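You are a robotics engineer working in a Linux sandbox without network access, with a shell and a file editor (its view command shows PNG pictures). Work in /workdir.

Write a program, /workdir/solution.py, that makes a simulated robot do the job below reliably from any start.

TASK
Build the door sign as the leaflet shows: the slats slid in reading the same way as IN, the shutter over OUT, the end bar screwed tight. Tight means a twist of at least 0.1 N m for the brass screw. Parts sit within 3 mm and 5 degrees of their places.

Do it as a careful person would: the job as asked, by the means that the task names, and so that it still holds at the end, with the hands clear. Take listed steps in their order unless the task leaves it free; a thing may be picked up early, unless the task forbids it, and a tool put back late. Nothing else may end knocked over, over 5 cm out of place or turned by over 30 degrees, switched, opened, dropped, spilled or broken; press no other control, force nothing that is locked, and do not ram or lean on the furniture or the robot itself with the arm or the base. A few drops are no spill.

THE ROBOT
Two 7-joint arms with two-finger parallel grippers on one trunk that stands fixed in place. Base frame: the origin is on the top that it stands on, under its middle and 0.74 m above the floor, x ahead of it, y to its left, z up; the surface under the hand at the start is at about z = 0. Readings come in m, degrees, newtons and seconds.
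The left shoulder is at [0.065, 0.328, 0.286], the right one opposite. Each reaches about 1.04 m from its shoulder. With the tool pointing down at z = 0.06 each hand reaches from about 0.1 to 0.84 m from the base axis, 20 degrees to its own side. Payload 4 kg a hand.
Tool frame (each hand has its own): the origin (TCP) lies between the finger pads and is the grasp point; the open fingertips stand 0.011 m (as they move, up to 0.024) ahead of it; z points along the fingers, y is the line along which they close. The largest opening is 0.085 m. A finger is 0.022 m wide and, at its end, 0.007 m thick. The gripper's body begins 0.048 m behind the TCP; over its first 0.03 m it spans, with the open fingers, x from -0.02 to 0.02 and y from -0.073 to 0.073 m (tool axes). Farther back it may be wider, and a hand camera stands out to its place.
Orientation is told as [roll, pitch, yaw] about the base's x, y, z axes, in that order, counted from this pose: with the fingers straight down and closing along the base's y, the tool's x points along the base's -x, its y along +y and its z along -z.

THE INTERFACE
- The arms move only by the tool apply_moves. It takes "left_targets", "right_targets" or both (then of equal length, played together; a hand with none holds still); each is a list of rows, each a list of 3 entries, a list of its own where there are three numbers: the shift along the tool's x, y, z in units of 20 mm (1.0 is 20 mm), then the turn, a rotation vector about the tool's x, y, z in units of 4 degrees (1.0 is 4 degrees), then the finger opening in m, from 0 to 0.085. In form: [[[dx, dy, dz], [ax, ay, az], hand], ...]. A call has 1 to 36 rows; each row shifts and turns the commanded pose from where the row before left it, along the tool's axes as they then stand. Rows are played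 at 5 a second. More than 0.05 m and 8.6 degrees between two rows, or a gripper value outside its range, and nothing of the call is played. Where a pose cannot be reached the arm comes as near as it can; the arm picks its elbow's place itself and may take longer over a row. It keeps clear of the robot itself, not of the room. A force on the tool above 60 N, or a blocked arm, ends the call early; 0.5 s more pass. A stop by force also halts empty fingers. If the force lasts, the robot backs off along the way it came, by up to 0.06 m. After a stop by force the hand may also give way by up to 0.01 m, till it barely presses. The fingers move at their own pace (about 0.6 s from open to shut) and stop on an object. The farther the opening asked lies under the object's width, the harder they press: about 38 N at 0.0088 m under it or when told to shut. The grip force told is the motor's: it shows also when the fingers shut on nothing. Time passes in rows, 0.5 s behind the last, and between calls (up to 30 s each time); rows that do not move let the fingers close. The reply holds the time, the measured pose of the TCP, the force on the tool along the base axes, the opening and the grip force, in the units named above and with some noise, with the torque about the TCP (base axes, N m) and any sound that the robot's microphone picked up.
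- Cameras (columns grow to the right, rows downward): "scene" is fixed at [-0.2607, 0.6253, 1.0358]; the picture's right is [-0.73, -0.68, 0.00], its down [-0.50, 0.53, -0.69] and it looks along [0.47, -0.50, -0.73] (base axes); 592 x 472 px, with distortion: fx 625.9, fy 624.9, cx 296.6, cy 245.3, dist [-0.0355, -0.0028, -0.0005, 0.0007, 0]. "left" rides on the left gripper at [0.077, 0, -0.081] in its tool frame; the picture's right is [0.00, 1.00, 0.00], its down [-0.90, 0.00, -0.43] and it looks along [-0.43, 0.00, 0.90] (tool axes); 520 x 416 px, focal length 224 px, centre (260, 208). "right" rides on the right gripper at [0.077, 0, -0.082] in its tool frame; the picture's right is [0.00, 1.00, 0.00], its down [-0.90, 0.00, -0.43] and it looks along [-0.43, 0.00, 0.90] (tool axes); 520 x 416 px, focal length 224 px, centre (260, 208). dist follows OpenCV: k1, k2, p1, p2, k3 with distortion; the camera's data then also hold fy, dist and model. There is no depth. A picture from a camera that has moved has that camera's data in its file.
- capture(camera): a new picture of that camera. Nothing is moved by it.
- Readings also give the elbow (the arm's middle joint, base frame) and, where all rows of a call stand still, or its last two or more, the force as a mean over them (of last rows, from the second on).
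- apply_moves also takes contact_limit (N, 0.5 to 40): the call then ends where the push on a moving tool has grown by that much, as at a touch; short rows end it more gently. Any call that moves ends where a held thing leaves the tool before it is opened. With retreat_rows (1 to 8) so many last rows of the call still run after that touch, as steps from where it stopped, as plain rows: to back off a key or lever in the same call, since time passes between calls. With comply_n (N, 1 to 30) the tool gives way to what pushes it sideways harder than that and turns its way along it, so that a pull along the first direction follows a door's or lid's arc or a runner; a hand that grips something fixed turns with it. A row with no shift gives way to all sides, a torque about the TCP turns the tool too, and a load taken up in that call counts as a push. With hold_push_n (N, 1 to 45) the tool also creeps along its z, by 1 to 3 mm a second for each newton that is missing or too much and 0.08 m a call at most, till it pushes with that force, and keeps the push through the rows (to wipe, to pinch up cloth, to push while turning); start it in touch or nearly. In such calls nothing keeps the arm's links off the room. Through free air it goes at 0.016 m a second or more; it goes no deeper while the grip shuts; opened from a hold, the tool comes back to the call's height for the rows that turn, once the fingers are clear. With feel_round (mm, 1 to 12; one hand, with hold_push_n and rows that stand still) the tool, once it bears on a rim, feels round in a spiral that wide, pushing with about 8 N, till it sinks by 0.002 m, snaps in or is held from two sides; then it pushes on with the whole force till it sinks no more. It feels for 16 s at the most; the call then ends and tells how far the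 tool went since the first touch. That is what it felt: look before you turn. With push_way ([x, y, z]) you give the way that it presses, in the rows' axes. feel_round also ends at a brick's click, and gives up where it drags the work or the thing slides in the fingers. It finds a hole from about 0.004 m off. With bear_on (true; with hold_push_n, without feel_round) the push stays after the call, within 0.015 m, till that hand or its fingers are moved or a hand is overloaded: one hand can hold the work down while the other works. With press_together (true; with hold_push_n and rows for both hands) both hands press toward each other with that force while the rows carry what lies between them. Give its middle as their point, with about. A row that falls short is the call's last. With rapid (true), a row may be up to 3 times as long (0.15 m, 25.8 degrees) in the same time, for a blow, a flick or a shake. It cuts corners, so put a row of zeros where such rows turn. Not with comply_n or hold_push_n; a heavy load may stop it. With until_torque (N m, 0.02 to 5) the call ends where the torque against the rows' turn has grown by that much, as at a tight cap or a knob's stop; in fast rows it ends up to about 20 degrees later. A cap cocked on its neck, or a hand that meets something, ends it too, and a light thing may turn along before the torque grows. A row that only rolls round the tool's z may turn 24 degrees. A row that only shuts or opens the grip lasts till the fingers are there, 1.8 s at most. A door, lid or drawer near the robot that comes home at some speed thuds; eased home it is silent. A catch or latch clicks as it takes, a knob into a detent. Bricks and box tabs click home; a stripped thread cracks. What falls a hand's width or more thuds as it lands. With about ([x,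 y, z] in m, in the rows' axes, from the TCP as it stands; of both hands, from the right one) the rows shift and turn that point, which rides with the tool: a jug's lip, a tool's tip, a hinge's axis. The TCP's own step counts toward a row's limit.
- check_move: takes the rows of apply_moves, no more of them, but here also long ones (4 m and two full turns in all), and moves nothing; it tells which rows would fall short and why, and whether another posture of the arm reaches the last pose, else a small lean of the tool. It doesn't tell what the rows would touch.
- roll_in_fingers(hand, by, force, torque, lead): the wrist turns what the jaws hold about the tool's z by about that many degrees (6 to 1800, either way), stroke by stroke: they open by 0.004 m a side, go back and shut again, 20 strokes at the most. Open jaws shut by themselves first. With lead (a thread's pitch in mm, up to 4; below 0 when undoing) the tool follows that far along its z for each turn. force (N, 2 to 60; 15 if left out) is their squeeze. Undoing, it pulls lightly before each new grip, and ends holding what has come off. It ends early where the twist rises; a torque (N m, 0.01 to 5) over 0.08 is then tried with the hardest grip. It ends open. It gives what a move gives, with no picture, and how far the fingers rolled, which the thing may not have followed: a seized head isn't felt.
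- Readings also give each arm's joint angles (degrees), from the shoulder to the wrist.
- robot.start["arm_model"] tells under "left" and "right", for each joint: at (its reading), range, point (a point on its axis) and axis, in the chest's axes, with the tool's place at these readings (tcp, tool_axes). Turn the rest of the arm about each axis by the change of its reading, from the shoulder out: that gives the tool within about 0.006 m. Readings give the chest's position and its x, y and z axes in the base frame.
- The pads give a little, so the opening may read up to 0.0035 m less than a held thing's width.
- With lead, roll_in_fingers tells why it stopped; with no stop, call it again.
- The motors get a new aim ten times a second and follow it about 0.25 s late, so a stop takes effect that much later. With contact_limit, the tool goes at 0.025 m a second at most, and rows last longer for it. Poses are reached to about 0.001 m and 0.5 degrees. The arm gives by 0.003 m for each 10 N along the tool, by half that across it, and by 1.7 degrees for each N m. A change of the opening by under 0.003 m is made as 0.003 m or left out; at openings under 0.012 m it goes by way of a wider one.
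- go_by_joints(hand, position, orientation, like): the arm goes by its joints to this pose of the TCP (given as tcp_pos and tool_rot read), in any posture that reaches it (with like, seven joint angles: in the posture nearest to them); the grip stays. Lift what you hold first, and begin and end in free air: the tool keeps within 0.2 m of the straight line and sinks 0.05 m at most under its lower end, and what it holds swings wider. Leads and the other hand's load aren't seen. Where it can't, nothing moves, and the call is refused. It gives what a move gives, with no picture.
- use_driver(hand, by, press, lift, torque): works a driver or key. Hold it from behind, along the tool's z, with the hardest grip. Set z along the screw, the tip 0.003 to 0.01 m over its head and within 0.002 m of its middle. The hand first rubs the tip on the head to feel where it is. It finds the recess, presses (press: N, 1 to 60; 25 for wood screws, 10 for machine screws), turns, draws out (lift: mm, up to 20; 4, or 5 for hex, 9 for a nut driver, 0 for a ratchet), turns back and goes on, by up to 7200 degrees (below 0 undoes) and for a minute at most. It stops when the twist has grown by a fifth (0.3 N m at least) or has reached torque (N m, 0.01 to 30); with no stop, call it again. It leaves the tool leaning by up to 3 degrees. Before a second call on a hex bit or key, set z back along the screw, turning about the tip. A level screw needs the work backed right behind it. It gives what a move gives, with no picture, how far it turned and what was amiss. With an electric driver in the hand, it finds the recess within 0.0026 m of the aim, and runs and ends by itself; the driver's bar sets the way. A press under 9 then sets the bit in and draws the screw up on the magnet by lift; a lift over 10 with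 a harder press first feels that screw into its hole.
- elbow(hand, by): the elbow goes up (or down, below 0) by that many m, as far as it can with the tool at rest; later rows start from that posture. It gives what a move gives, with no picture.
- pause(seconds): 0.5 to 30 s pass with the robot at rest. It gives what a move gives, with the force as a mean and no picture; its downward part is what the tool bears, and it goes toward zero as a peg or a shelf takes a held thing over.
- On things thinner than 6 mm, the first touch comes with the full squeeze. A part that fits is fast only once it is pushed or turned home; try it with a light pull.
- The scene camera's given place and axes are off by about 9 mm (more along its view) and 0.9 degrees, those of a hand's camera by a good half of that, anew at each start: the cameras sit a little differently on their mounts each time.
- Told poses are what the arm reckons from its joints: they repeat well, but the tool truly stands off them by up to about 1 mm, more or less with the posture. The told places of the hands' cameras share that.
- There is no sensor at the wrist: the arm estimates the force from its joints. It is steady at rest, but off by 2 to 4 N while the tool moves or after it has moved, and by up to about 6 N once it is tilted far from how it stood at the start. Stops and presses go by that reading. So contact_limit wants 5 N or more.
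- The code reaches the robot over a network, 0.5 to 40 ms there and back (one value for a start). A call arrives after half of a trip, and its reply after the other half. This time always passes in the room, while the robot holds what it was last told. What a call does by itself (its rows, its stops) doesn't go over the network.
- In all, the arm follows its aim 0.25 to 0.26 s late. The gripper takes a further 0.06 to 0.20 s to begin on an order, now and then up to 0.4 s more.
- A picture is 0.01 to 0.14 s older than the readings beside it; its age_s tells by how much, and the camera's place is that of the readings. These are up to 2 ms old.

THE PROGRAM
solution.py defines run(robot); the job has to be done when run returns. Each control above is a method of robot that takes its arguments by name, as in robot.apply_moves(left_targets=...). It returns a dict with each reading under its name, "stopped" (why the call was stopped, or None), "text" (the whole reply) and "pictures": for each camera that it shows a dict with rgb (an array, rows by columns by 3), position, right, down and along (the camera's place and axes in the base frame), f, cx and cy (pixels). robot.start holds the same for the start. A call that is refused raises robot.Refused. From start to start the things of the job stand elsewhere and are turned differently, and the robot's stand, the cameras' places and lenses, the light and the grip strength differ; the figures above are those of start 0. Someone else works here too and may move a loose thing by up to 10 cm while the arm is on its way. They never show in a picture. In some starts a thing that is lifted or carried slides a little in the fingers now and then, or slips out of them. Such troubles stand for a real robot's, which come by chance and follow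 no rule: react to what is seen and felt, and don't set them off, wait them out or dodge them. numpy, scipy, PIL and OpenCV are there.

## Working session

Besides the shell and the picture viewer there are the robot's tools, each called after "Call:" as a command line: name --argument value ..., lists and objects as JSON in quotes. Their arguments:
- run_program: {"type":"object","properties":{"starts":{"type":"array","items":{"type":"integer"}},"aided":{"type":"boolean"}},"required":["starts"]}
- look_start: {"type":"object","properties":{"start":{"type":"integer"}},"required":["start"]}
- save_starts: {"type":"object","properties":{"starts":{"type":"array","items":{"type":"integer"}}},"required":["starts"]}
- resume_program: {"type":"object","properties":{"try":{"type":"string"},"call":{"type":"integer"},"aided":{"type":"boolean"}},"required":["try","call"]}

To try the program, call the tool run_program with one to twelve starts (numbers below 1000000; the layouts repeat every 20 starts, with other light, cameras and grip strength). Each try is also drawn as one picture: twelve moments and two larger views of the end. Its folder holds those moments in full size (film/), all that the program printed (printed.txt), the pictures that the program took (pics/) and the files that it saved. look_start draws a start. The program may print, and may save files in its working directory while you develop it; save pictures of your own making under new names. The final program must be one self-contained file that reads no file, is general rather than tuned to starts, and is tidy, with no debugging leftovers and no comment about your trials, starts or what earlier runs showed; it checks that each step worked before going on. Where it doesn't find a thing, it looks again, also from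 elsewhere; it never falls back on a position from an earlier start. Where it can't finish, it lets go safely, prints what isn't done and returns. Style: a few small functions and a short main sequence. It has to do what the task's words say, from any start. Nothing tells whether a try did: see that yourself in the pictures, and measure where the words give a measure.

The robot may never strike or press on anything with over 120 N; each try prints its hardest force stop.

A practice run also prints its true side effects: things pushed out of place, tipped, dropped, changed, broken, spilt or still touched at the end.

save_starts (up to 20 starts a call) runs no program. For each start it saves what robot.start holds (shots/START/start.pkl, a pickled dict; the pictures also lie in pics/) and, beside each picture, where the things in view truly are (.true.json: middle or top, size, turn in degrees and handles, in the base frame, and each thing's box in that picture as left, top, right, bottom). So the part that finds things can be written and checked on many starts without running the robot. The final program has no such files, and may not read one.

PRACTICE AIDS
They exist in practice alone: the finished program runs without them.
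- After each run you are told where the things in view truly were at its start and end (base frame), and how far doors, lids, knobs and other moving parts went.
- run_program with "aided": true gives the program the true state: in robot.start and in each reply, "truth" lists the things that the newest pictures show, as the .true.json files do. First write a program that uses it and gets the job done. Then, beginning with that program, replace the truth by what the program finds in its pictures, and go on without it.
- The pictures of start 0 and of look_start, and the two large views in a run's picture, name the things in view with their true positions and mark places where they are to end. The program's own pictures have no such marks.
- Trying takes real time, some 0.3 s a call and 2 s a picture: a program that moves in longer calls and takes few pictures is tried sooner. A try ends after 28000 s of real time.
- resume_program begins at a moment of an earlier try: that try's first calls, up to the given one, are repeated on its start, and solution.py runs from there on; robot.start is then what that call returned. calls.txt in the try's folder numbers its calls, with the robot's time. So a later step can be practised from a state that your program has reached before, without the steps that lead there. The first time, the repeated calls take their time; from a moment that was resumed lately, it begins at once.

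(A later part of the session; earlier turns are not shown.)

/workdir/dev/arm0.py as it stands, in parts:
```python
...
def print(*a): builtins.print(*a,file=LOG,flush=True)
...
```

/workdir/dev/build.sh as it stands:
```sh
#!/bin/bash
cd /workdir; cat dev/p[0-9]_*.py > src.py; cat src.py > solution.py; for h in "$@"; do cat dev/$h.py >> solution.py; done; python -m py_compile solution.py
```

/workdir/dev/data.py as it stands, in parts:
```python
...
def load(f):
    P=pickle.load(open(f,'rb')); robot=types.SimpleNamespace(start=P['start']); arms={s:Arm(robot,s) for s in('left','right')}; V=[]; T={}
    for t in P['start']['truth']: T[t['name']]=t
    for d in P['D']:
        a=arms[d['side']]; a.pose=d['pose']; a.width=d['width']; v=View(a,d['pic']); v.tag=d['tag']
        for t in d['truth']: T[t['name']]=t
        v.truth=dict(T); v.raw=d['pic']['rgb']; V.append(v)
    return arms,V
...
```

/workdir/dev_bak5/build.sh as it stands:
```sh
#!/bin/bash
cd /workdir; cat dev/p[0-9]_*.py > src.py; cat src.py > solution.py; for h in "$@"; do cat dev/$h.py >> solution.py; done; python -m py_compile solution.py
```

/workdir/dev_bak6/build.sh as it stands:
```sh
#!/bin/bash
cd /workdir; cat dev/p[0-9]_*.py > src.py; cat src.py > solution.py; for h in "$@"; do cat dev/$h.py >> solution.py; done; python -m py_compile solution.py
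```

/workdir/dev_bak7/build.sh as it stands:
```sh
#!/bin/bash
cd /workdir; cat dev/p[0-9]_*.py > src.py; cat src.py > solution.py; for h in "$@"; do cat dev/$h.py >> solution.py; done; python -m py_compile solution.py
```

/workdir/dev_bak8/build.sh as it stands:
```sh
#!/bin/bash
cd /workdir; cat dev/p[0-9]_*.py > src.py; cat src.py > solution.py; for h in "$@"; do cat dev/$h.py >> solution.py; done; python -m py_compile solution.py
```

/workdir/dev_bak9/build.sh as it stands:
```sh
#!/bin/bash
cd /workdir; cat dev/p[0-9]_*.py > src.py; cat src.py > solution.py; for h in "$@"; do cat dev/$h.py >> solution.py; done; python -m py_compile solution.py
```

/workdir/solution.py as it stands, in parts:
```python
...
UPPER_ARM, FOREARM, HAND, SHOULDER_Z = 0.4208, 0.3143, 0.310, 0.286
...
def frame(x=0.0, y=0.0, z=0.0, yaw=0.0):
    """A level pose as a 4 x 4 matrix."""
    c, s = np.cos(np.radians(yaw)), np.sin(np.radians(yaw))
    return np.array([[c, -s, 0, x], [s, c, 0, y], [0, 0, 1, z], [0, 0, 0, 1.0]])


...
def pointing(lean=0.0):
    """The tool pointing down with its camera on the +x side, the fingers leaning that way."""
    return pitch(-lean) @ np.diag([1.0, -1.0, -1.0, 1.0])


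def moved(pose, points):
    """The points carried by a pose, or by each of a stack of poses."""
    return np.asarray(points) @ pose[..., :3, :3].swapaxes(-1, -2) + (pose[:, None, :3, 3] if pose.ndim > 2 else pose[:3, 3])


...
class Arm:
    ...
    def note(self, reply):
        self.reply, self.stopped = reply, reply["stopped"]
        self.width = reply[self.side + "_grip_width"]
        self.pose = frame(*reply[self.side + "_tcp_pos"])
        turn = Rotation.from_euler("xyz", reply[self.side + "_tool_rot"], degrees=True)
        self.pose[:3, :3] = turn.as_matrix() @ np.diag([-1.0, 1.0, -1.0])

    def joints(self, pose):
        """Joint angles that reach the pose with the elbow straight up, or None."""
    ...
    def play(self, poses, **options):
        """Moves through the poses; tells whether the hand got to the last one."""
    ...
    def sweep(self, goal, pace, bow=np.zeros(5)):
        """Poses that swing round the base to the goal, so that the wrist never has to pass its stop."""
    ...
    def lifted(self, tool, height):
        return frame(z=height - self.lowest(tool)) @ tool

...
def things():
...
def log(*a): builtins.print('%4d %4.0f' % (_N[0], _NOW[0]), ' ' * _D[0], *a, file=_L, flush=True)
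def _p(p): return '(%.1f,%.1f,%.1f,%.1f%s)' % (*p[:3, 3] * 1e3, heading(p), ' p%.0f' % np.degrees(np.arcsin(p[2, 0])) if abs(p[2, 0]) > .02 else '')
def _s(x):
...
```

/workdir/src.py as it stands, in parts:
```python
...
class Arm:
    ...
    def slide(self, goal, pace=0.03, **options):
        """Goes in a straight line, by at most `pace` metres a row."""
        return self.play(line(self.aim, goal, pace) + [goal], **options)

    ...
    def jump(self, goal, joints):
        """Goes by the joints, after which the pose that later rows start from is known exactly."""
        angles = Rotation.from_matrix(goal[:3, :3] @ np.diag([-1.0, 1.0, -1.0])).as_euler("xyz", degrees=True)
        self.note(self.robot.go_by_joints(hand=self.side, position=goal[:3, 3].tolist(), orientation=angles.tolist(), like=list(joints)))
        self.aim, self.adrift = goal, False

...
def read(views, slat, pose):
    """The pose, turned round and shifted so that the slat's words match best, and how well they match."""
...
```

```bash
cd /workdir; cat dev/rv.py | head -80; python3 - <<'E'
import pickle,numpy as np
V=pickle.load(open('runs/059_start4/views.pkl','rb'))
for v in V:
    if v['load']=='screwdriver' and v['n']<700:
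        t=v['truth']['cross screwdriver']; 
        print(v['n'], np.round(v['pose'][:3,3]*1e3,1), round(np.degrees(np.arctan2(v['pose'][1,0],v['pose'][0,0]))), round(v['width']*1e3,1), {k:t[k] for k in t if k in('centre','yaw','tilt','foot_top_z')})
E
```

```text
import pickle,glob,sys,types,json,os
sys.path.insert(0,'/workdir')
from src import *
np.set_printoptions(suppress=True,precision=1,linewidth=200)
NAMES={'board':'door sign board','screw':'brass screw','screwdriver':'cross screwdriver'}
class Run:
    def __init__(s,name):
        s.dir='/workdir/runs/'+name; s.V=pickle.load(open(s.dir+'/views.pkl','rb'))
        s.files=[f for f in sorted(glob.glob(s.dir+'/pics/*.png'),key=lambda f:int(os.path.basename(f).split('_')[0])) if not os.path.basename(f).startswith('000_')]
        s.files=s.files[-len(s.V):]
        s.index={v['n']:i for i,v in enumerate(s.V)}
    def __getitem__(s,n):
        d=s.V[s.index[n]]; f=s.files[s.index[n]]; assert d['side'] in f
        j=json.load(open(f[:-4]+'.json')); j=j.get('camera',j) if isinstance(j.get('camera'),dict) else j
        j['rgb']=cv2.imread(f)[...,::-1].copy()
        a=types.SimpleNamespace(pose=d['pose'],width=d['width'],mount=d['mount'],lever=d['lever'],held=d['held'],side=d['side'],load=d['load'] and [t for t in things() if t.name==d['load']][0])
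        v=View(a,j); v.raw=j['rgb']; v.d=d; v.n=n; v.poses=d['poses']; v.truth=d['truth']; return v
def true(v,th):
    t=v.truth.get(NAMES.get(th.name,th.name))
    return None if t is None else frame(*t['centre'][:2],max(t['foot_top_z'][0],0),t['yaw']+(90 if th.name=='end bar' else 0))
def draw(v,solids,pose,k=2,span=3,im=None):
    im=cv2.resize(v.raw[...,::-1],None,fx=k,fy=k,interpolation=cv2.INTER_CUBIC) if im is None else im
    pts,nr=outline(v,solids,pose)
    for u in v.project(moved(pose,pts)): cv2.circle(im,tuple(int(x) for x in np.round((u+.5)*k-.5)),0,(0,0,255),-1)
    pts,nr,seen=edges(v,types.SimpleNamespace(solids=solids,marks=()),pose,span); k_=~np.isnan(seen); pts,nr,seen=pts[k_],nr[k_],seen[k_]; u=v.project(moved(pose,pts)); u=u+nr*(seen-(u*nr).sum(1))[:,None]
    for x in u: cv2.circle(im,tuple(int(y) for y in np.round((x+.5)*k-.5)),0,(0,255,0),-1)
    return im
def sheet(ims,cols,out='/tmp/o.png'):
    h=max(i.shape[0] for i in ims); w=max(i.shape[1] for i in ims); rows=-(-len(ims)//cols); S=np.zeros((rows*h,cols*w,3),np.uint8)
    for k,i in enumerate(ims): S[k//cols*h:k//cols*h+i.shape[0],k%cols*w:k%cols*w+i.shape[1]]=i
    cv2.imwrite(out,S)
def label(im,t):
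    im=np.ascontiguousarray(im); cv2.putText(im,str(t),(4,16),0,.55,(0,255,255),2); return im
def hands_of(run, n):
    R=Run(run); start=int(run.split('start')[1].split('_')[0])
    first=pickle.load(open('/workdir/shots/%d/start.pkl'%(start%20),'rb'))
    h=Hands(types.SimpleNamespace(start=first))
    k=next((i for i,v in enumerate(R.V) if v['poses']['screw'] is not None),len(R.V))
    for t in h.things:
        t.pose=R.V[k]['poses'][t.name] if k<len(R.V) else frame(*R.V[-1]['truth'][NAMES.get(t.name,t.name)]['centre'][:2],0,R.V[-1]['truth'][NAMES.get(t.name,t.name)]['yaw']+90*(t.name=='end bar'))
    h.arms=[a for a in h.arms if a.polar(h.board.pose)[0]<.85]
    views=[R[v['n']] for v in R.V[:k] if v['side'] in [a.side for a in h.arms]]
    h.bench=Bench(views,h.things,h.arms)
    last=[v for v in R.V if v['n']<=n][-1]
    if last['poses']['screw'] is not None:
        for t in h.things: t.pose=last['poses'][t.name]; t.fitted=t.pose is None
    return h
def plan_pic(h, extra=(), out='/tmp/o.png'):
    b=h.bench; im=np.dstack([255*(b.low>0)]*3).astype(np.uint8); im[b.tall<0]=(0,0,160); im=cv2.resize(im,None,fx=3,fy=3,interpolation=0)
    px=lambda p:np.round(b.cells(np.array(p))*3).astype(np.int32)
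    for t in h.things:
        if t.pose is not None:
            cv2.polylines(im,[cv2.convexHull(px(moved(t.pose,t.box())))],True,(255,0,0),2); cv2.putText(im,t.name[:4],tuple(px(t.pose[:3,3]).tolist()),0,.4,(0,128,0),1)
    for p in moved(h.board.pose,LANE): cv2.circle(im,tuple(px(p).tolist()),1,(0,160,255),-1)
    for a in h.arms:
        for r in (.05,.25,.71): cv2.circle(im,tuple(px([*a.base,0]).tolist()),int(r/b.STEP*3),(200,0,200),1)
    for P in extra: cv2.polylines(im,[cv2.convexHull(px(moved(P,h.board.box())))],True,(0,200,0),1); cv2.circle(im,tuple(px(moved(P,[.2,0,0])).tolist()),4,(0,200,0),-1)
    im=im[::-1]; cv2.imwrite(out,im[100:950,100:950]); return im
if __name__=='__main__':
    R=Run(sys.argv[1]); k=float(sys.argv[2]); ns=[int(a) for a in sys.argv[3:]]
    sheet([label(cv2.resize(R[n].raw[...,::-1],None,fx=k,fy=k,interpolation=cv2.INTER_CUBIC if k>1 else cv2.INTER_AREA),n) for n in ns],min(len(ns),max(1,int(1600/(520*k)))))
343 [187.3 -14.9 205.3] -27 33.7 {'centre': [0.185, -0.013, 0.126], 'yaw': -18.0, 'tilt': 87, 'foot_top_z': [0.023, 0.229]}
347 [186.3   8.6 191.6] -27 33.7 {'centre': [0.184, 0.01, 0.112], 'yaw': -29.0, 'tilt': 87, 'foot_top_z': [0.01, 0.215]}
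350 [175.3 103.3 223.6] 21 33.7 {'centre': [0.173, 0.102, 0.144], 'yaw': 22.0, 'tilt': 87, 'foot_top_z': [0.041, 0.247]}
355 [185.   83.7 209.7] 13 33.7 {'centre': [0.183, 0.083, 0.131], 'yaw': 12.0, 'tilt': 87, 'foot_top_z': [0.028, 0.233]}
358 [185.4  82.6 209.6] 5 33.7 {'centre': [0.183, 0.082, 0.13], 'yaw': 3.0, 'tilt': 87, 'foot_top_z': [0.028, 0.233]}
361 [185.6  81.6 209.7] -3 33.7 {'centre': [0.183, 0.082, 0.131], 'yaw': -5.0, 'tilt': 87, 'foot_top_z': [0.028, 0.233]}
364 [185.9  80.8 209.5] -11 33.7 {'centre': [0.183, 0.081, 0.131], 'yaw': -15.0, 'tilt': 87, 'foot_top_z': [0.028, 0.233]}
367 [185.8  80.4 209.5] -19 33.7 {'centre': [0.183, 0.081, 0.131], 'yaw': -26.0, 'tilt': 87, 'foot_top_z': [0.028, 0.233]}
370 [185.8  79.  209.5] -27 33.7 {'centre': [0.183, 0.08, 0.131], 'yaw': -33.0, 'tilt': 87, 'foot_top_z': [0.028, 0.233]}
372 [185.3  78.2 208.5] -35 33.7 {'centre': [0.183, 0.08, 0.13], 'yaw': -40.0, 'tilt': 87, 'foot_top_z': [0.027, 0.232]}
374 [184.4  77.6 208.6] -43 33.7 {'centre': [0.183, 0.079, 0.13], 'yaw': -49.0, 'tilt': 87, 'foot_top_z': [0.027, 0.232]}
377 [184.7  76.9 208.5] -52 33.7 {'centre': [0.183, 0.079, 0.13], 'yaw': -59.0, 'tilt': 87, 'foot_top_z': [0.027, 0.232]}
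380 [184.3  75.6 208.6] -59 33.7 {'centre': [0.183, 0.078, 0.13], 'yaw': -67.0, 'tilt': 87, 'foot_top_z': [0.027, 0.232]}
382 [183.5  74.4 208.3] -67 33.7 {'centre': [0.182, 0.078, 0.13], 'yaw': -75.0, 'tilt': 87, 'foot_top_z': [0.027, 0.232]}
384 [182.6  74.  208.5] -75 33.7 {'centre': [0.182, 0.077, 0.129], 'yaw': -84.0, 'tilt': 87, 'foot_top_z': [0.027, 0.232]}
389 [179.5  99.6 222.5] 21 32.8 {'centre': [0.177, 0.098, 0.144], 'yaw': 5.0, 'tilt': 87, 'foot_top_z': [0.041, 0.246]}
394 [185.9  83.5 208.6] 13 32.8 {'centre': [0.183, 0.082, 0.129], 'yaw': 4.0, 'tilt': 87, 'foot_top_z': [0.027, 0.232]}
397 [186.1  82.8 208.5] 5 32.8 {'centre': [0.183, 0.082, 0.129], 'yaw': -6.0, 'tilt': 87, 'foot_top_z': [0.027, 0.232]}
400 [186.   81.4 208.6] -3 32.8 {'centre': [0.183, 0.081, 0.129], 'yaw': -13.0, 'tilt': 87, 'foot_top_z': [0.027, 0.232]}
403 [186.5  80.4 208.5] -11 32.8 {'centre': [0.184, 0.08, 0.129], 'yaw': -23.0, 'tilt': 87, 'foot_top_z': [0.027, 0.232]}
406 [187.2  79.5 208.3] -19 32.8 {'centre': [0.184, 0.08, 0.129], 'yaw': -36.0, 'tilt': 87, 'foot_top_z': [0.027, 0.232]}
409 [187.   78.4 208.5] -27 32.8 {'centre': [0.184, 0.079, 0.129], 'yaw': -44.0, 'tilt': 87, 'foot_top_z': [0.027, 0.232]}
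412 [186.6  77.5 208.2] -35 32.8 {'centre': [0.184, 0.079, 0.129], 'yaw': -55.0, 'tilt': 87, 'foot_top_z': [0.027, 0.232]}
415 [186.   76.2 208.3] -43 32.8 {'centre': [0.183, 0.078, 0.129], 'yaw': -61.0, 'tilt': 87, 'foot_top_z': [0.027, 0.232]}
418 [185.7  75.8 208.3] -52 32.8 {'centre': [0.183, 0.078, 0.129], 'yaw': -72.0, 'tilt': 87, 'foot_top_z': [0.026, 0.232]}
421 [185.   75.2 208.4] -59 32.5 {'centre': [0.183, 0.077, 0.129], 'yaw': -81.0, 'tilt': 87, 'foot_top_z': [0.026, 0.232]}
424 [184.6  74.2 208.3] -67 32.5 {'centre': [0.182, 0.077, 0.129], 'yaw': -91.0, 'tilt': 87, 'foot_top_z': [0.026, 0.232]}
427 [183.5  73.5 208.4] -75 32.5 {'centre': [0.182, 0.076, 0.129], 'yaw': -98.0, 'tilt': 87, 'foot_top_z': [0.026, 0.232]}
431 [180.   97.9 223. ] 21 32.5 {'centre': [0.177, 0.096, 0.144], 'yaw': 2.0, 'tilt': 88, 'foot_top_z': [0.041, 0.247]}
436 [185.9  83.7 211.1] 13 32.5 {'centre': [0.182, 0.082, 0.132], 'yaw': -13.0, 'tilt': 88, 'foot_top_z': [0.029, 0.235]}
439 [186.9  82.7 211.2] 5 32.5 {'centre': [0.183, 0.081, 0.132], 'yaw': -23.0, 'tilt': 88, 'foot_top_z': [0.029, 0.235]}
441 [187.3  82.  209. ] -3 32.5 {'centre': [0.184, 0.082, 0.13], 'yaw': -21.0, 'tilt': 87, 'foot_top_z': [0.027, 0.233]}
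443 [187.5  80.8 209.3] -11 32.5 {'centre': [0.184, 0.081, 0.13], 'yaw': -29.0, 'tilt': 88, 'foot_top_z': [0.027, 0.233]}
445 [187.4  79.2 209.1] -19 32.5 {'centre': [0.184, 0.08, 0.13], 'yaw': -38.0, 'tilt': 88, 'foot_top_z': [0.027, 0.233]}
447 [186.9  78.3 209.1] -27 32.5 {'centre': [0.184, 0.079, 0.13], 'yaw': -43.0, 'tilt': 88, 'foot_top_z': [0.027, 0.233]}
449 [186.7  77.5 209.4] -36 32.5 {'centre': [0.184, 0.079, 0.13], 'yaw': -56.0, 'tilt': 87, 'foot_top_z': [0.027, 0.233]}
451 [186.5  75.9 209.1] -44 32.5 {'centre': [0.184, 0.078, 0.13], 'yaw': -67.0, 'tilt': 88, 'foot_top_z': [0.027, 0.233]}
453 [185.9  74.9 209.3] -52 32.5 {'centre': [0.183, 0.077, 0.13], 'yaw': -75.0, 'tilt': 88, 'foot_top_z': [0.027, 0.233]}
455 [185.   74.2 208.8] -60 32.5 {'centre': [0.182, 0.077, 0.13], 'yaw': -82.0, 'tilt': 87, 'foot_top_z': [0.027, 0.233]}
457 [183.1  73.2 208.1] -67 32.5 {'centre': [0.181, 0.076, 0.129], 'yaw': -87.0, 'tilt': 87, 'foot_top_z': [0.027, 0.232]}
459 [182.5  73.3 208.4] -75 32.5 {'centre': [0.181, 0.076, 0.129], 'yaw': -96.0, 'tilt': 87, 'foot_top_z': [0.026, 0.232]}
463 [181.2  98.2 223.3] 21 32.5 {'centre': [0.177, 0.096, 0.144], 'yaw': -6.0, 'tilt': 89, 'foot_top_z': [0.042, 0.247]}
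468 [185.8  82.6 211.3] 13 32.5 {'centre': [0.182, 0.081, 0.132], 'yaw': -9.0, 'tilt': 88, 'foot_top_z': [0.03, 0.235]}
471 [186.2  82.2 211.1] 5 32.5 {'centre': [0.182, 0.081, 0.132], 'yaw': -26.0, 'tilt': 88, 'foot_top_z': [0.03, 0.235]}
474 [186.9  80.9 210.8] -3 32.5 {'centre': [0.183, 0.08, 0.132], 'yaw': -37.0, 'tilt': 88, 'foot_top_z': [0.029, 0.235]}
477 [186.8  80.  210.7] -11 32.0 {'centre': [0.183, 0.08, 0.132], 'yaw': -46.0, 'tilt': 88, 'foot_top_z': [0.029, 0.235]}
479 [186.6  78.6 210.5] -20 32.0 {'centre': [0.182, 0.079, 0.132], 'yaw': -58.0, 'tilt': 88, 'foot_top_z': [0.029, 0.235]}
482 [186.4  77.2 210.8] -28 32.0 {'centre': [0.182, 0.078, 0.132], 'yaw': -68.0, 'tilt': 88, 'foot_top_z': [0.029, 0.235]}
485 [185.8  76.8 210.6] -36 32.0 {'centre': [0.182, 0.078, 0.132], 'yaw': -73.0, 'tilt': 88, 'foot_top_z': [0.029, 0.235]}
487 [186.1  75.5 209. ] -43 32.0 {'centre': [0.183, 0.077, 0.13], 'yaw': -65.0, 'tilt': 88, 'foot_top_z': [0.028, 0.233]}
489 [184.5  74.8 209. ] -52 32.0 {'centre': [0.182, 0.077, 0.13], 'yaw': -71.0, 'tilt': 87, 'foot_top_z': [0.028, 0.233]}
491 [184.6  73.8 208.6] -60 32.0 {'centre': [0.182, 0.076, 0.13], 'yaw': -83.0, 'tilt': 88, 'foot_top_z': [0.027, 0.233]}
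493 [183.6  72.8 208.1] -67 32.0 {'centre': [0.181, 0.076, 0.129], 'yaw': -91.0, 'tilt': 88, 'foot_top_z': [0.027, 0.232]}
495 [181.9  72.6 208. ] -76 32.0 {'centre': [0.179, 0.075, 0.129], 'yaw': -108.0, 'tilt': 87, 'foot_top_z': [0.026, 0.232]}
499 [180.6  98.2 222.6] 21 32.0 {'centre': [0.177, 0.096, 0.144], 'yaw': 2.0, 'tilt': 89, 'foot_top_z': [0.041, 0.246]}
504 [183.6  82.1 210.8] 13 32.0 {'centre': [0.18, 0.08, 0.132], 'yaw': -16.0, 'tilt': 89, 'foot_top_z': [0.03, 0.235]}
507 [183.8  81.3 210.9] 5 32.0 {'centre': [0.18, 0.08, 0.132], 'yaw': -28.0, 'tilt': 88, 'foot_top_z': [0.03, 0.235]}
510 [183.9  80.2 210.5] -3 32.0 {'centre': [0.18, 0.079, 0.132], 'yaw': -35.0, 'tilt': 88, 'foot_top_z': [0.029, 0.235]}
513 [183.5  79.5 210.6] -12 32.0 {'centre': [0.18, 0.079, 0.132], 'yaw': -50.0, 'tilt': 88, 'foot_top_z': [0.029, 0.235]}
516 [184.3  78.6 210.3] -20 32.0 {'centre': [0.18, 0.078, 0.132], 'yaw': -63.0, 'tilt': 88, 'foot_top_z': [0.029, 0.235]}
519 [183.3  76.8 210.4] -28 32.0 {'centre': [0.179, 0.077, 0.132], 'yaw': -65.0, 'tilt': 88, 'foot_top_z': [0.029, 0.235]}
522 [183.9  75.6 210.3] -36 32.0 {'centre': [0.18, 0.077, 0.132], 'yaw': -76.0, 'tilt': 88, 'foot_top_z': [0.029, 0.235]}
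525 [183.4  75.7 209.1] -43 32.0 {'centre': [0.181, 0.077, 0.131], 'yaw': -66.0, 'tilt': 87, 'foot_top_z': [0.028, 0.233]}
527 [182.7  74.2 208.8] -52 32.0 {'centre': [0.18, 0.076, 0.13], 'yaw': -71.0, 'tilt': 87, 'foot_top_z': [0.028, 0.233]}
529 [181.9  73.1 208.7] -60 32.0 {'centre': [0.18, 0.075, 0.13], 'yaw': -80.0, 'tilt': 88, 'foot_top_z': [0.027, 0.233]}
531 [180.7  72.7 207.9] -68 32.0 {'centre': [0.179, 0.075, 0.129], 'yaw': -87.0, 'tilt': 87, 'foot_top_z': [0.027, 0.232]}
533 [179.9  72.  207.8] -75 32.0 {'centre': [0.178, 0.075, 0.129], 'yaw': -99.0, 'tilt': 87, 'foot_top_z': [0.026, 0.232]}
537 [178.1  96.4 223.4] 21 32.0 {'centre': [0.174, 0.095, 0.145], 'yaw': 6.0, 'tilt': 89, 'foot_top_z': [0.043, 0.247]}
542 [182.5  82.2 210.2] 13 32.0 {'centre': [0.178, 0.08, 0.132], 'yaw': -19.0, 'tilt': 89, 'foot_top_z': [0.029, 0.234]}
545 [182.9  81.4 210.3] 5 32.0 {'centre': [0.178, 0.08, 0.132], 'yaw': -37.0, 'tilt': 89, 'foot_top_z': [0.029, 0.234]}
548 [183.3  80.6 209.9] -3 32.0 {'centre': [0.179, 0.079, 0.132], 'yaw': -53.0, 'tilt': 89, 'foot_top_z': [0.029, 0.234]}
551 [183.4  78.6 210.1] -12 32.0 {'centre': [0.179, 0.078, 0.132], 'yaw': -62.0, 'tilt': 89, 'foot_top_z': [0.029, 0.234]}
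554 [183.2  78.  210.2] -20 32.0 {'centre': [0.179, 0.078, 0.132], 'yaw': -72.0, 'tilt': 88, 'foot_top_z': [0.029, 0.235]}
557 [183.3  77.  209.8] -28 32.0 {'centre': [0.179, 0.077, 0.132], 'yaw': -79.0, 'tilt': 88, 'foot_top_z': [0.029, 0.235]}
560 [183.4  76.4 209.7] -36 32.0 {'centre': [0.179, 0.077, 0.132], 'yaw': -85.0, 'tilt': 88, 'foot_top_z': [0.029, 0.235]}
563 [182.6  74.9 209.6] -44 32.0 {'centre': [0.179, 0.076, 0.132], 'yaw': -89.0, 'tilt': 88, 'foot_top_z': [0.029, 0.235]}
565 [182.7  73.9 208.1] -52 32.0 {'centre': [0.179, 0.075, 0.13], 'yaw': -77.0, 'tilt': 88, 'foot_top_z': [0.028, 0.233]}
567 [181.2  72.2 207.7] -60 32.0 {'centre': [0.179, 0.075, 0.13], 'yaw': -84.0, 'tilt': 88, 'foot_top_z': [0.027, 0.233]}
569 [180.7  71.5 206.8] -68 32.0 {'centre': [0.178, 0.075, 0.129], 'yaw': -95.0, 'tilt': 88, 'foot_top_z': [0.026, 0.232]}
571 [179.5  71.9 206.9] -76 32.0 {'centre': [0.177, 0.074, 0.129], 'yaw': -107.0, 'tilt': 88, 'foot_top_z': [0.026, 0.232]}
575 [178.   96.9 222.5] 21 32.0 {'centre': [0.173, 0.094, 0.145], 'yaw': -27.0, 'tilt': 89, 'foot_top_z': [0.043, 0.247]}
579 [181.4  81.3 206.9] 13 32.0 {'centre': [0.177, 0.08, 0.129], 'yaw': -24.0, 'tilt': 89, 'foot_top_z': [0.027, 0.232]}
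581 [181.9  80.2 207. ] 5 32.0 {'centre': [0.177, 0.079, 0.129], 'yaw': -41.0, 'tilt': 89, 'foot_top_z': [0.027, 0.232]}
583 [181.9  78.9 206.6] -3 32.0 {'centre': [0.177, 0.078, 0.129], 'yaw': -55.0, 'tilt': 89, 'foot_top_z': [0.027, 0.232]}
585 [182.3  77.6 206.8] -11 32.0 {'centre': [0.177, 0.077, 0.129], 'yaw': -78.0, 'tilt': 89, 'foot_top_z': [0.027, 0.232]}
587 [182.1  77.1 206.9] -20 32.0 {'centre': [0.177, 0.077, 0.129], 'yaw': -86.0, 'tilt': 89, 'foot_top_z': [0.027, 0.232]}
589 [181.5  76.3 206.7] -28 32.0 {'centre': [0.176, 0.077, 0.129], 'yaw': -96.0, 'tilt': 89, 'foot_top_z': [0.027, 0.232]}
591 [181.4  75.7 207. ] -36 32.0 {'centre': [0.176, 0.076, 0.129], 'yaw': -104.0, 'tilt': 89, 'foot_top_z': [0.026, 0.232]}
593 [180.3  74.2 206.6] -44 32.0 {'centre': [0.176, 0.075, 0.129], 'yaw': -110.0, 'tilt': 89, 'foot_top_z': [0.026, 0.232]}
595 [180.7  73.  206.9] -52 32.0 {'centre': [0.176, 0.075, 0.129], 'yaw': -125.0, 'tilt': 89, 'foot_top_z': [0.026, 0.232]}
597 [179.7  72.7 206.3] -60 32.0 {'centre': [0.175, 0.075, 0.128], 'yaw': -131.0, 'tilt': 89, 'foot_top_z': [0.026, 0.231]}
599 [178.6  72.4 206.4] -68 32.0 {'centre': [0.175, 0.076, 0.129], 'yaw': -137.0, 'tilt': 89, 'foot_top_z': [0.026, 0.232]}
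601 [177.6  71.8 206.7] -76 32.0 {'centre': [0.174, 0.075, 0.129], 'yaw': -145.0, 'tilt': 89, 'foot_top_z': [0.026, 0.232]}
605 [176.7  96.7 222.4] 21 32.0 {'centre': [0.171, 0.093, 0.145], 'yaw': -122.0, 'tilt': 91, 'foot_top_z': [0.042, 0.247]}
609 [182.9  79.9 205.6] 13 32.0 {'centre': [0.177, 0.077, 0.128], 'yaw': -119.0, 'tilt': 91, 'foot_top_z': [0.025, 0.23]}
611 [183.1  79.5 205.6] 5 32.0 {'centre': [0.177, 0.077, 0.128], 'yaw': -112.0, 'tilt': 90, 'foot_top_z': [0.025, 0.23]}
613 [183.   79.1 205.5] -4 32.0 {'centre': [0.177, 0.077, 0.128], 'yaw': -114.0, 'tilt': 90, 'foot_top_z': [0.025, 0.23]}
615 [183.2  77.5 205.5] -12 32.0 {'centre': [0.177, 0.077, 0.128], 'yaw': -123.0, 'tilt': 90, 'foot_top_z': [0.025, 0.231]}
617 [183.4  76.5 205.4] -20 32.0 {'centre': [0.177, 0.076, 0.128], 'yaw': -128.0, 'tilt': 90, 'foot_top_z': [0.025, 0.231]}
619 [182.8  74.8 205.5] -28 32.0 {'centre': [0.177, 0.075, 0.128], 'yaw': -133.0, 'tilt': 90, 'foot_top_z': [0.025, 0.231]}
621 [182.8  74.2 205.5] -36 32.0 {'centre': [0.176, 0.075, 0.128], 'yaw': -133.0, 'tilt': 90, 'foot_top_z': [0.025, 0.231]}
623 [181.6  73.1 205.7] -44 32.0 {'centre': [0.176, 0.074, 0.128], 'yaw': -133.0, 'tilt': 90, 'foot_top_z': [0.025, 0.231]}
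625 [181.1  72.1 205.6] -52 32.0 {'centre': [0.175, 0.074, 0.128], 'yaw': -136.0, 'tilt': 89, 'foot_top_z': [0.025, 0.231]}
627 [180.1  71.2 205.8] -60 32.0 {'centre': [0.175, 0.074, 0.128], 'yaw': -140.0, 'tilt': 89, 'foot_top_z': [0.025, 0.231]}
629 [179.6  70.9 205.8] -68 32.0 {'centre': [0.175, 0.074, 0.128], 'yaw': -142.0, 'tilt': 89, 'foot_top_z': [0.025, 0.231]}
631 [177.3  70.1 206. ] -76 32.0 {'centre': [0.173, 0.073, 0.128], 'yaw': -146.0, 'tilt': 89, 'foot_top_z': [0.025, 0.231]}
675 [174.1  -8.8 206.6] 44 32.8 {'centre': [0.172, -0.012, 0.127], 'yaw': 40.0, 'tilt': 87, 'foot_top_z': [0.024, 0.23]}
679 [179.9   9.8 192.7] 44 32.8 {'centre': [0.177, 0.007, 0.112], 'yaw': 40.0, 'tilt': 87, 'foot_top_z': [0.01, 0.215]}
682 [160.1  86.  225.8] 92 32.8 {'centre': [0.161, 0.082, 0.145], 'yaw': 90.0, 'tilt': 87, 'foot_top_z': [0.042, 0.248]}
687 [177.6  85.9 210.4] 84 32.8 {'centre': [0.178, 0.082, 0.13], 'yaw': 83.0, 'tilt': 87, 'foot_top_z': [0.027, 0.233]}
690 [179.7  85.7 210.6] 76 32.8 {'centre': [0.179, 0.082, 0.13], 'yaw': 81.0, 'tilt': 87, 'foot_top_z': [0.027, 0.233]}
693 [181.   85.1 210.3] 68 32.8 {'centre': [0.179, 0.082, 0.13], 'yaw': 74.0, 'tilt': 87, 'foot_top_z': [0.027, 0.233]}
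696 [181.9  84.2 210.3] 60 32.8 {'centre': [0.18, 0.081, 0.13], 'yaw': 67.0, 'tilt': 87, 'foot_top_z': [0.027, 0.233]}
699 [182.7  83.4 210.3] 52 32.8 {'centre': [0.18, 0.081, 0.13], 'yaw': 58.0, 'tilt': 87, 'foot_top_z': [0.027, 0.233]}
```

```bash
cd /workdir; grep -h -c blocked runs/*/log.txt | paste -sd' ' | cut -c1-400; grep blocked runs/0[3-5]*/log.txt | cut -c1-220 | head -20; ls runs/059_start2; sed -n 390,402p runs/059_start2/calls.txt | cut -c1-300; grep -h posture runs/059*/log.txt | awk '{print $4,$5,$6,$7,$8,$9,$10,$11}' | head -50
```

```text
0 0 0 0 0 0 0 0 0 0 0 0 0 0 0 0 0 0 0 0 0 0 0 0 0 0 0 0 0 0 0 0 0 0 0 0 0 0 0 0 0 0 0 0 0 0 0 0 0 0 0 0 0 0 0 0 0 1 0 0 0 0 0 0 0 0 0 0 0 0 0 0 0 0 0 0 0 2 0 0 0 0 0 0 0 0 0 0 0 0 0 0 0 0 0 0 0 0 0 0 0 0 0 0 0 0 0 0 0 0 0 0 0 0 0 0 0 0 0 0 0 0 0 1 0 0 0 0 0
runs/037_start0/log.txt:  13   40  far (641.1,-431.2,251.7,-9.5 p-4) (897.1,-477.6,300.0,-10.0) stopped in row 7 (right hand): the arm was blocked (hand on something outside); the commanded pose is now the measured one [
runs/037_start0/log.txt:  41  122  far (642.0,431.8,256.3,9.5 p-5) (897.1,477.6,300.0,10.0) stopped in row 7 (left hand): the arm was blocked (hand on something outside); the commanded pose is now the measured one ['left
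runs/059_start2/log.txt: 397  902     ! r wanted (386.2,221.1,69.9,150.0 p54) at (388.7,191.5,120.1,115.1 p40) w33.1 stopped in row 30 (right hand): the arm was blocked (upper arm on something outside); the commanded pos
calls.txt
film
film.png
log.txt
pics
printed.txt
solution.py
views.pkl
390 887.8 s apply_moves
391 888.0 s capture
392 890.0 s apply_moves
393 890.3 s capture
394 892.0 s apply_moves
395 893.7 s apply_moves
396 895.8 s apply_moves
397 902.4 s apply_moves
398 904.3 s apply_moves
399 906.0 s apply_moves
left [18, 38, -68, 130, 52, 46, 64]
right [37, 42, -45, 104, 37, 51, 86]
right [17, 28, -54, 133, 39, 37, 79]
right [29, 40, -56, 115, 45, 49, 71]
left [28, 34, -50, 121, 39, 42, 74]
left [27, 35, -53, 121, 41, 44, 72]
left [25, 36, -56, 121, 44, 45, 69]
left [23, 38, -59, 121, 46, 47, 68]
left [22, 40, -61, 121, 48, 48, 66]
left [21, 42, -64, 121, 50, 50, 63]
left [20, 43, -66, 121, 52, 52, 61]
left [27, 33, -50, 122, 39, 42, 75]
left [25, 35, -54, 122, 41, 43, 73]
left [23, 36, -57, 122, 43, 45, 71]
left [23, 37, -58, 123, 46, 46, 68]
left [20, 38, -61, 124, 48, 46, 66]
left [18, 40, -64, 124, 50, 49, 63]
left [15, 44, -69, 123, 50, 51, 65]
left [7, 34, -64, 132, 48, 42, 68]
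left [23, 7, -55, 120, 7, 56, -8]
left [7, 56, -59, 102, 24, 70, -61]
right [37, 92, -92, 34, 39, 81, 84]
left [14, 41, -66, 124, 51, 49, 67]
left [102, 56, 46, 80, -8, 54, -85]
right [33, 92, -90, 39, 38, 80, 84]
left [-2, 40, -70, 130, 53, 49, 62]
right [37, 95, -100, 37, 47, 81, 81]
left [16, 37, -67, 130, 51, 46, 65]
left [10, 40, -66, 126, 52, 48, 66]
left [14, 40, -72, 132, 54, 48, 60]
left [20, 33, -49, 133, 48, 33, 75]
right [102, 55, 49, 73, -42, 70, -52]
right [37, 46, -46, 88, 36, 61, 86]
left [21, 41, -73, 132, 55, 49, 60]
right [42, 44, -48, 100, 40, 54, 85]
left [0, 38, -77, 129, 49, 53, 47]
left [7, 37, -69, 132, 52, 45, 63]
left [18, 29, -55, 132, 41, 37, 76]
left [37, 6, -47, 120, 5, 56, -6]
left [44, 68, -53, 46, 49, 82, 71]
right [33, 85, -65, 40, 11, 75, 94]
right [37, 84, -61, 38, 6, 74, 94]
left [52, 47, -50, 97, 42, 57, 84]
right [18, 28, -52, 132, 38, 36, 78]
left [34, 40, -46, 100, 34, 55, 76]
left [26, 44, -52, 98, 40, 58, 78]
left [27, 45, -52, 110, 48, 49, 64]
left [23, 40, -54, 105, 40, 55, 76]
left [35, 52, -55, 98, 50, 57, 60]
left [45, 49, -56, 99, 47, 58, 51]
```

```bash
cd /workdir; ls shots/2/pics; python3 - <<'E'
import cv2,glob,numpy as np
ims=[]
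for k in range(20):
    f=[x for x in glob.glob(f'shots/{k}/pics/*scene*.png')][0]
    im=cv2.resize(cv2.imread(f),None,fx=.62,fy=.62,interpolation=cv2.INTER_AREA); cv2.putText(im,str(k),(5,25),0,.9,(0,255,255),2); ims.append(im)
cv2.imwrite('/tmp/o.png',np.vstack([np.hstack(ims[i:i+5]) for i in range(0,20,5)]))
E
```

```text
000_left.json
000_left.png
000_left.true.json
000_right.json
000_right.png
000_right.true.json
000_scene.json
000_scene.png
000_scene.true.json
```

View /tmp/o.png

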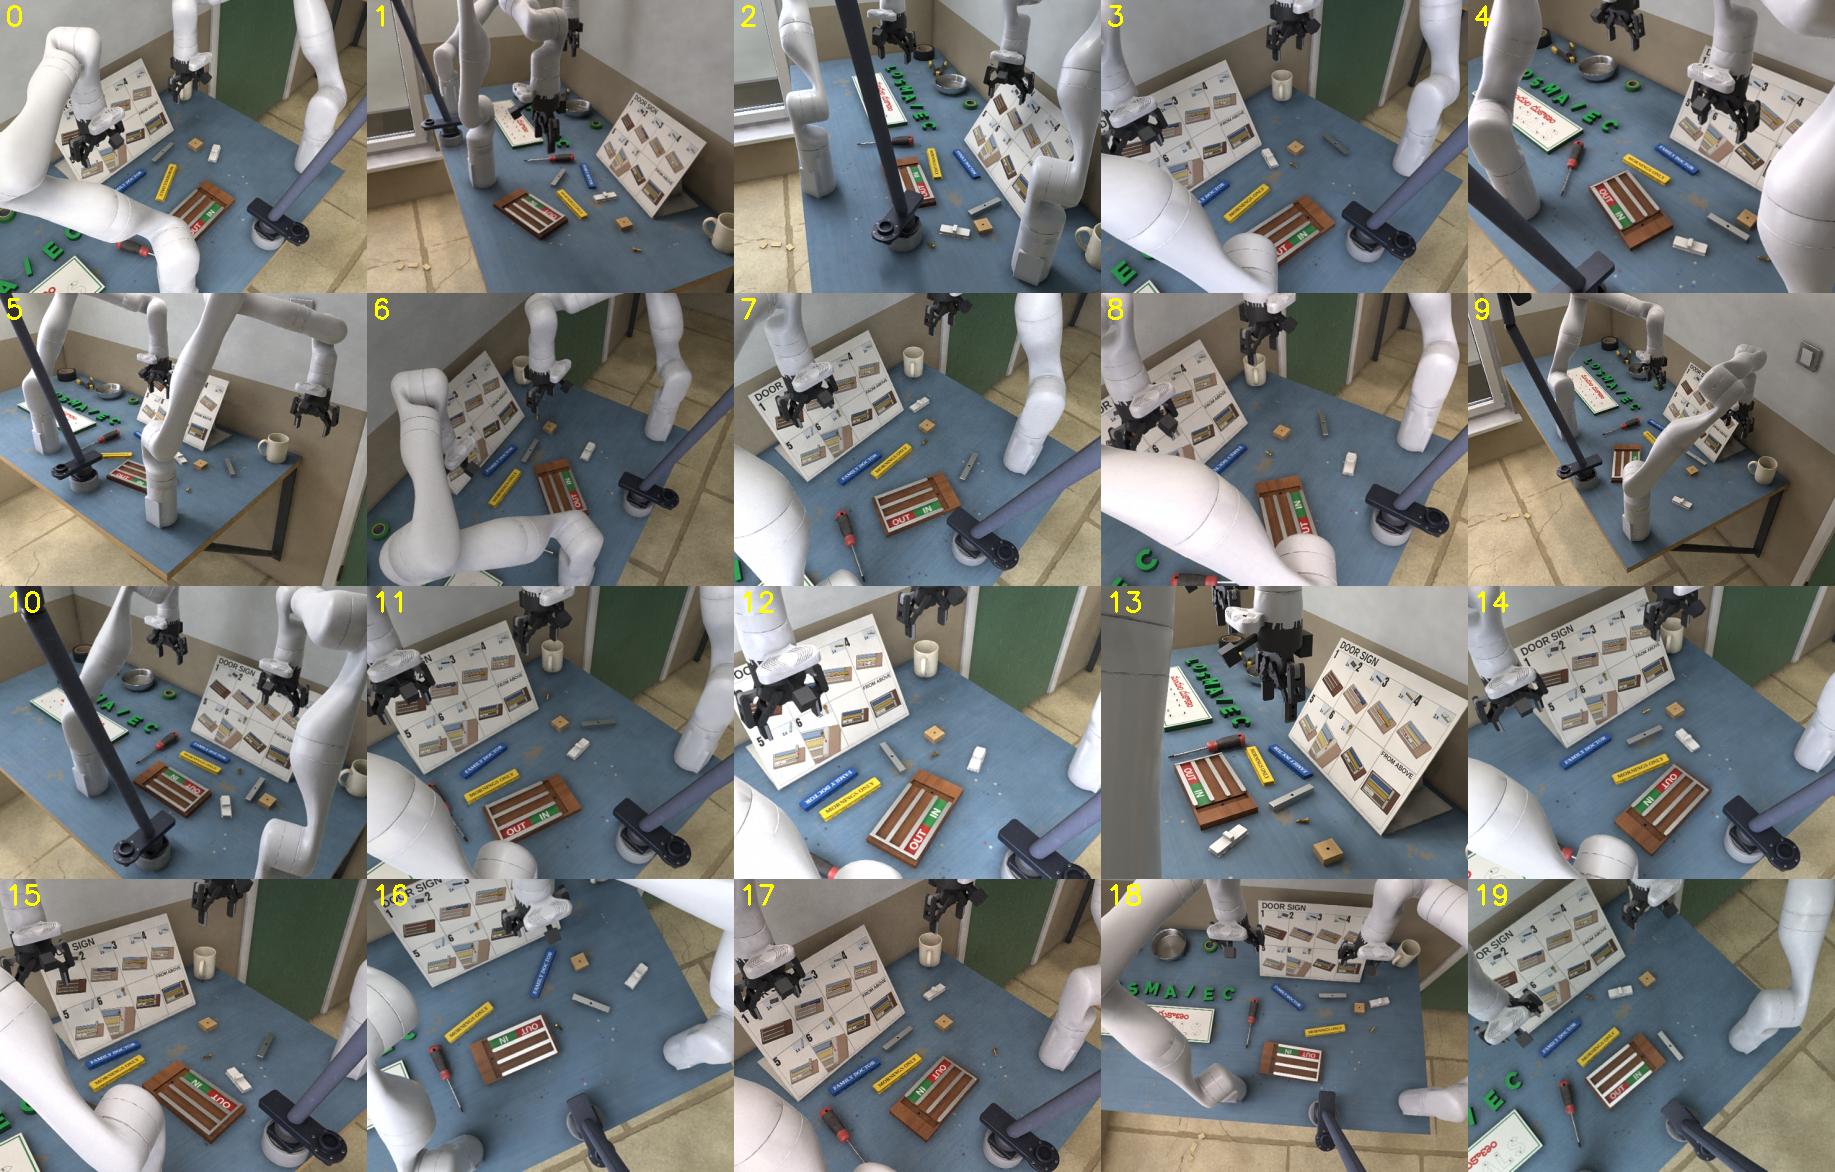

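```bash
cd /workdir; cat > dev/resume.json <<'E'
{"runs":["059_start2"],"call":395,"fitted":["name slat","hours slat","shutter","end bar","screw"]}
E
cat > dev/x1.py <<'E'
def _q(arm, tag):
    r = arm.reply; e = np.array(r[arm.side + '_elbow']); w = moved(arm.pose, [0, 0, -HAND])[:2] - arm.base
    side = np.cross(w / np.linalg.norm(w), e[:2] - arm.base)
    log(tag, _p(arm.pose), 'err', _s((arm.pose - arm.aim)[:3, 3] * 1e3), np.round(r[arm.side + '_joint angles']).astype(int).tolist(), 'planar', np.round(arm.joints(arm.pose)).astype(int).tolist(), 'side %.0f' % (side * 1e3), 'w%.1f' % (arm.width * 1e3), r['stopped'])
    return side
def trial(hands):
    arm = hands.arms[1]; driver = hands.things[6]
    V = [v for v in pickle.load(open('/workdir/runs/059_start2/views.pkl', 'rb')) if v['n'] <= 395][-1]
    arm.load, arm.held, arm.opening = driver, V['held'], 0.0
    _q(arm, 'start')
    start = arm.aim.copy()
    goal = frame(0.3862, 0.2211, 0.0699, 150) @ pointing(54)
    for target in (goal, start):
        poses = [arm.lifted(p, 0.045) for p in arm.sweep(target, 0.025)]
        for i in range(0, len(poses), 8):
            arm.play(poses[i:i + 8])
            if abs(_q(arm, 'chunk')) > 0.1:
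                r = hands.robot.elbow(hand=arm.side, by=0.2); arm.note(r); _q(arm, 'elbow')
                log(r['text'].split('truth')[0][:300].replace('\n', '|'))
                arm.play([arm.aim] * 5); _q(arm, 'still')
        for _ in range(3):
            arm.play([arm.aim] * 10); _q(arm, 'still')
E
dev/build.sh log resume x1; tail -3 solution.py
```

```text
                arm.play([arm.aim] * 5); _q(arm, 'still')
        for _ in range(3):
            arm.play([arm.aim] * 10); _q(arm, 'still')
```

Call:
resume_program --try "059_start2" --call 395 --aided true

```text
start 2: the program ran to its end; ended at 990 s after 18 calls; force stops 0; side effects: door driver is still touched; picture: runs/060_start2/film.png
truly, at the start (base frame, m): door sign board middle [0.196, 0.098, 0.012], turned 43.0 degrees; name slat middle [0.377, -0.029, 0.006], turned -132.0 degrees; hours slat middle [0.328, 0.067, 0.006], turned -146.0 degrees; shutter middle [0.08, -0.117, 0.011], turned -76.0 degrees; end bar middle [0.204, -0.158, 0.008], turned -121.0 degrees; brass screw middle [0.008, -0.08, 0.004], turned 68.0 degrees; leaflet middle [0.425, -0.185, 0.133], turned -135.0 degrees; cross screwdriver middle [0.351, 0.273, 0.015], turned 121.0 degrees; letter c middle [0.525, 0.183, 0.008], turned -149.0 degrees; letter e middle [0.575, 0.245, 0.008], turned -129.0 degrees; screw holder middle [0.129, -0.179, 0.009], turned -135.0 degrees; letter i middle [0.637, 0.296, 0.008], turned -155.0 degrees; letter a middle [0.688, 0.358, 0.008], turned -125.0 degrees; insulating tape middle [0.757, 0.106, 0.01], turned 45.0 degrees
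truly, at the end (base frame, m): door sign board middle [0.13, 0.139, 0.012], turned -7.0 degrees; name slat middle [0.114, 0.177, 0.022], turned -7.0 degrees; hours slat middle [0.11, 0.142, 0.022], turned -7.0 degrees; shutter middle [0.066, 0.111, 0.027], turned 173.0 degrees; end bar middle [0.199, 0.13, 0.018], turned 173.0 degrees; brass screw middle [0.199, 0.13, 0.017], turned -36.0 degrees; cross screwdriver middle [0.211, 0.121, 0.144], turned -62.0 degrees; screw holder middle [0.129, -0.179, 0.009], turned -135.0 degrees; letter c middle [0.525, 0.183, 0.008], turned -149.0 degrees; leaflet middle [0.425, -0.185, 0.133], turned -135.0 degrees; letter e middle [0.575, 0.245, 0.008], turned -129.0 degrees
```

```bash
cd /workdir; cut -c1-260 runs/060_start2/log.txt
```

```text
 395    0  start (214.2,118.1,210.2,-52.2 p-33) err [0.0, 0.0, 0.0] [52, 23, 2, 107, -44, 51, -74] planar [51, 23, 0, 107, -43, 50, -75] side -1 w33.1 None
 396  953  chunk (254.7,151.1,213.3,2.0 p-9) err [-0.221, 0.857, -1.444] [63, 36, 0, 74, -8, 75, -58] planar [63, 36, 0, 74, -8, 75, -59] side -4 w33.1 None
 397  955  chunk (298.9,179.3,177.5,56.2 p14) err [-0.625, 0.128, -0.519] [61, 32, -8, 89, 10, 46, -18] planar [66, 32, 0, 89, 4, 45, -12] side -26 w33.1 None
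 398  957  chunk (348.6,204.6,119.2,109.7 p37) err [0.826, 0.037, -0.823] [17, 55, -51, 92, 16, 28, 51] planar [46, 43, 0, 93, -56, 41, 107] side -170 w33.1 None
 399  960  elbow (347.4,204.9,118.8,109.8 p36) err [-0.374, 0.337, -1.223] [38, 44, -12, 93, -44, 35, 99] planar [46, 43, 0, 93, -55, 41, 106] side -46 w33.1 None
 399  960  time: 960.2|left_tcp_pos: [0.06, 0.5052, 0.2192]|left_tool_rot: [-0.2, 0.1, -0.3]|left_ft_force: [1.5, -1.7, 0.3]|left_moment: [0.46, 0.33, 0.13]|left_grip_width: 0.0|left_gripper_force: 20.4|left_joint angles: [-22.8, -23.5, 46.7, 135.8, 19.1, 62.4
 400  962  still (347.6,204.8,118.7,109.8 p36) err [-0.174, 0.237, -1.323] [38, 44, -13, 93, -44, 35, 99] planar [46, 43, 0, 93, -55, 41, 106] side -46 w33.1 None
 401  964  chunk (386.0,221.6,70.1,149.8 p54) err [-0.2, 0.5, -1.344] [32, 77, -20, 39, -30, 86, 117] planar [38, 76, 0, 40, -48, 91, 123] side -47 w33.1 None
 402  966  still (386.1,221.6,70.5,149.7 p54) err [-0.1, 0.5, -0.944] [32, 77, -20, 40, -30, 86, 117] planar [38, 76, 0, 40, -48, 91, 123] side -47 w33.1 None
 403  969  still (386.1,221.6,70.5,149.7 p54) err [-0.1, 0.5, -0.944] [32, 77, -20, 40, -30, 86, 117] planar [38, 76, 0, 40, -48, 91, 123] side -47 w33.1 None
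 404  971  still (386.1,221.6,70.5,149.7 p54) err [-0.1, 0.5, -0.944] [32, 77, -20, 40, -30, 86, 117] planar [38, 76, 0, 40, -48, 91, 123] side -47 w33.1 None
 405  973  chunk (336.0,198.1,135.6,96.1 p31) err [0.616, -0.464, -0.455] [49, 37, -4, 98, -42, 29, 79] planar [52, 37, 0, 99, -46, 30, 82] side -18 w33.1 None
 406  976  chunk (288.0,172.8,188.9,42.2 p8) err [-0.022, 0.541, -0.591] [96, 41, 51, 84, -32, 63, 1] planar [68, 34, 0, 83, 4, 57, -27] side 125 w33.1 None
 407  977  elbow (288.3,173.3,189.3,42.3 p8) err [0.278, 1.041, -0.191] [83, 35, 27, 84, -15, 58, -12] planar [67, 34, 0, 83, 4, 57, -27] side 61 w33.1 None
 407  977  time: 977.0|left_tcp_pos: [0.06, 0.5052, 0.2192]|left_tool_rot: [-0.2, 0.1, -0.3]|left_ft_force: [1.5, -1.6, 0.3]|left_moment: [0.45, 0.32, 0.13]|left_grip_width: 0.0|left_gripper_force: 20.6|left_joint angles: [-22.8, -23.5, 46.7, 135.8, 19.1, 62.4
 408  978  still (288.2,173.2,189.0,42.3 p8) err [0.178, 0.941, -0.491] [83, 35, 27, 84, -15, 58, -12] planar [67, 34, 0, 83, 4, 57, -27] side 61 w33.1 None
 409  981  chunk (244.9,143.5,219.2,-11.5 p-15) err [0.531, 1.004, -0.623] [78, 36, 32, 78, -32, 80, -53] planar [60, 34, 0, 78, -15, 74, -67] side 73 w33.1 None
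 410  982  chunk (214.7,118.2,223.6,-52.4 p-33) err [0.5, 0.1, -0.758] [76, 24, 36, 106, -54, 63, -66] planar [51, 22, 0, 105, -41, 53, -77] side 71 w33.1 None
 411  985  still (214.8,118.3,223.4,-52.2 p-32) err [0.6, 0.2, -0.958] [76, 25, 36, 106, -54, 63, -66] planar [51, 22, 0, 105, -41, 53, -77] side 71 w33.1 None
 412  987  still (214.8,118.3,223.3,-52.2 p-32) err [0.6, 0.2, -1.058] [76, 25, 36, 106, -54, 63, -66] planar [51, 22, 0, 105, -41, 53, -77] side 71 w33.1 None
 413  990  still (214.8,118.3,223.3,-52.2 p-32) err [0.6, 0.2, -1.058] [76, 25, 36, 106, -54, 63, -66] planar [51, 22, 0, 105, -41, 53, -77] side 71 w33.1 None
 413  990  END na(-20.5,35.8,22.0,-0.0) ho(-20.2,0.5,22.0,-0.0) sh(-60.1,-35.6,27.0,180.0) en(69.6,-0.5,18.0,-90.0) sc(69.6,-0.5,17.0,-29.0) sc(82.6,-8.0,144.0,-55.0)
```

```bash
cd /workdir; python3 - <<'E'
s=open('dev/x1.py').read()
s=s[:s.index("    start = arm.aim.copy()")]+'''    arm.slide(frame(z=0.05) @ arm.aim)
    arm.jump(arm.aim, arm.reply['right_joint angles']); _q(arm, 'jump')
    base = arm.aim.copy()
    def probe():
        errs = []
        for d in ((0.01, 0, 0), (-0.01, 0, 0), (0, 0.01, 0), (0, -0.01, 0), (0, 0, 0.01), (0, 0, -0.01)):
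            arm.play([frame(*d) @ base, base, base]); errs.append((arm.pose - base)[:3, 3] * 1e3)
        log('mean err', np.round(np.mean(errs, 0), 2).tolist())
    probe()
    for k in range(3):
        for by in (-0.02, 0.2, -0.02, 0.2):
            arm.note(hands.robot.elbow(hand=arm.side, by=by)); _q(arm, 'elbow %s' % by)
        probe()
'''
open('dev/x1.py','w').write(s)
E
dev/build.sh log resume x1
```

```text
(no output)
```

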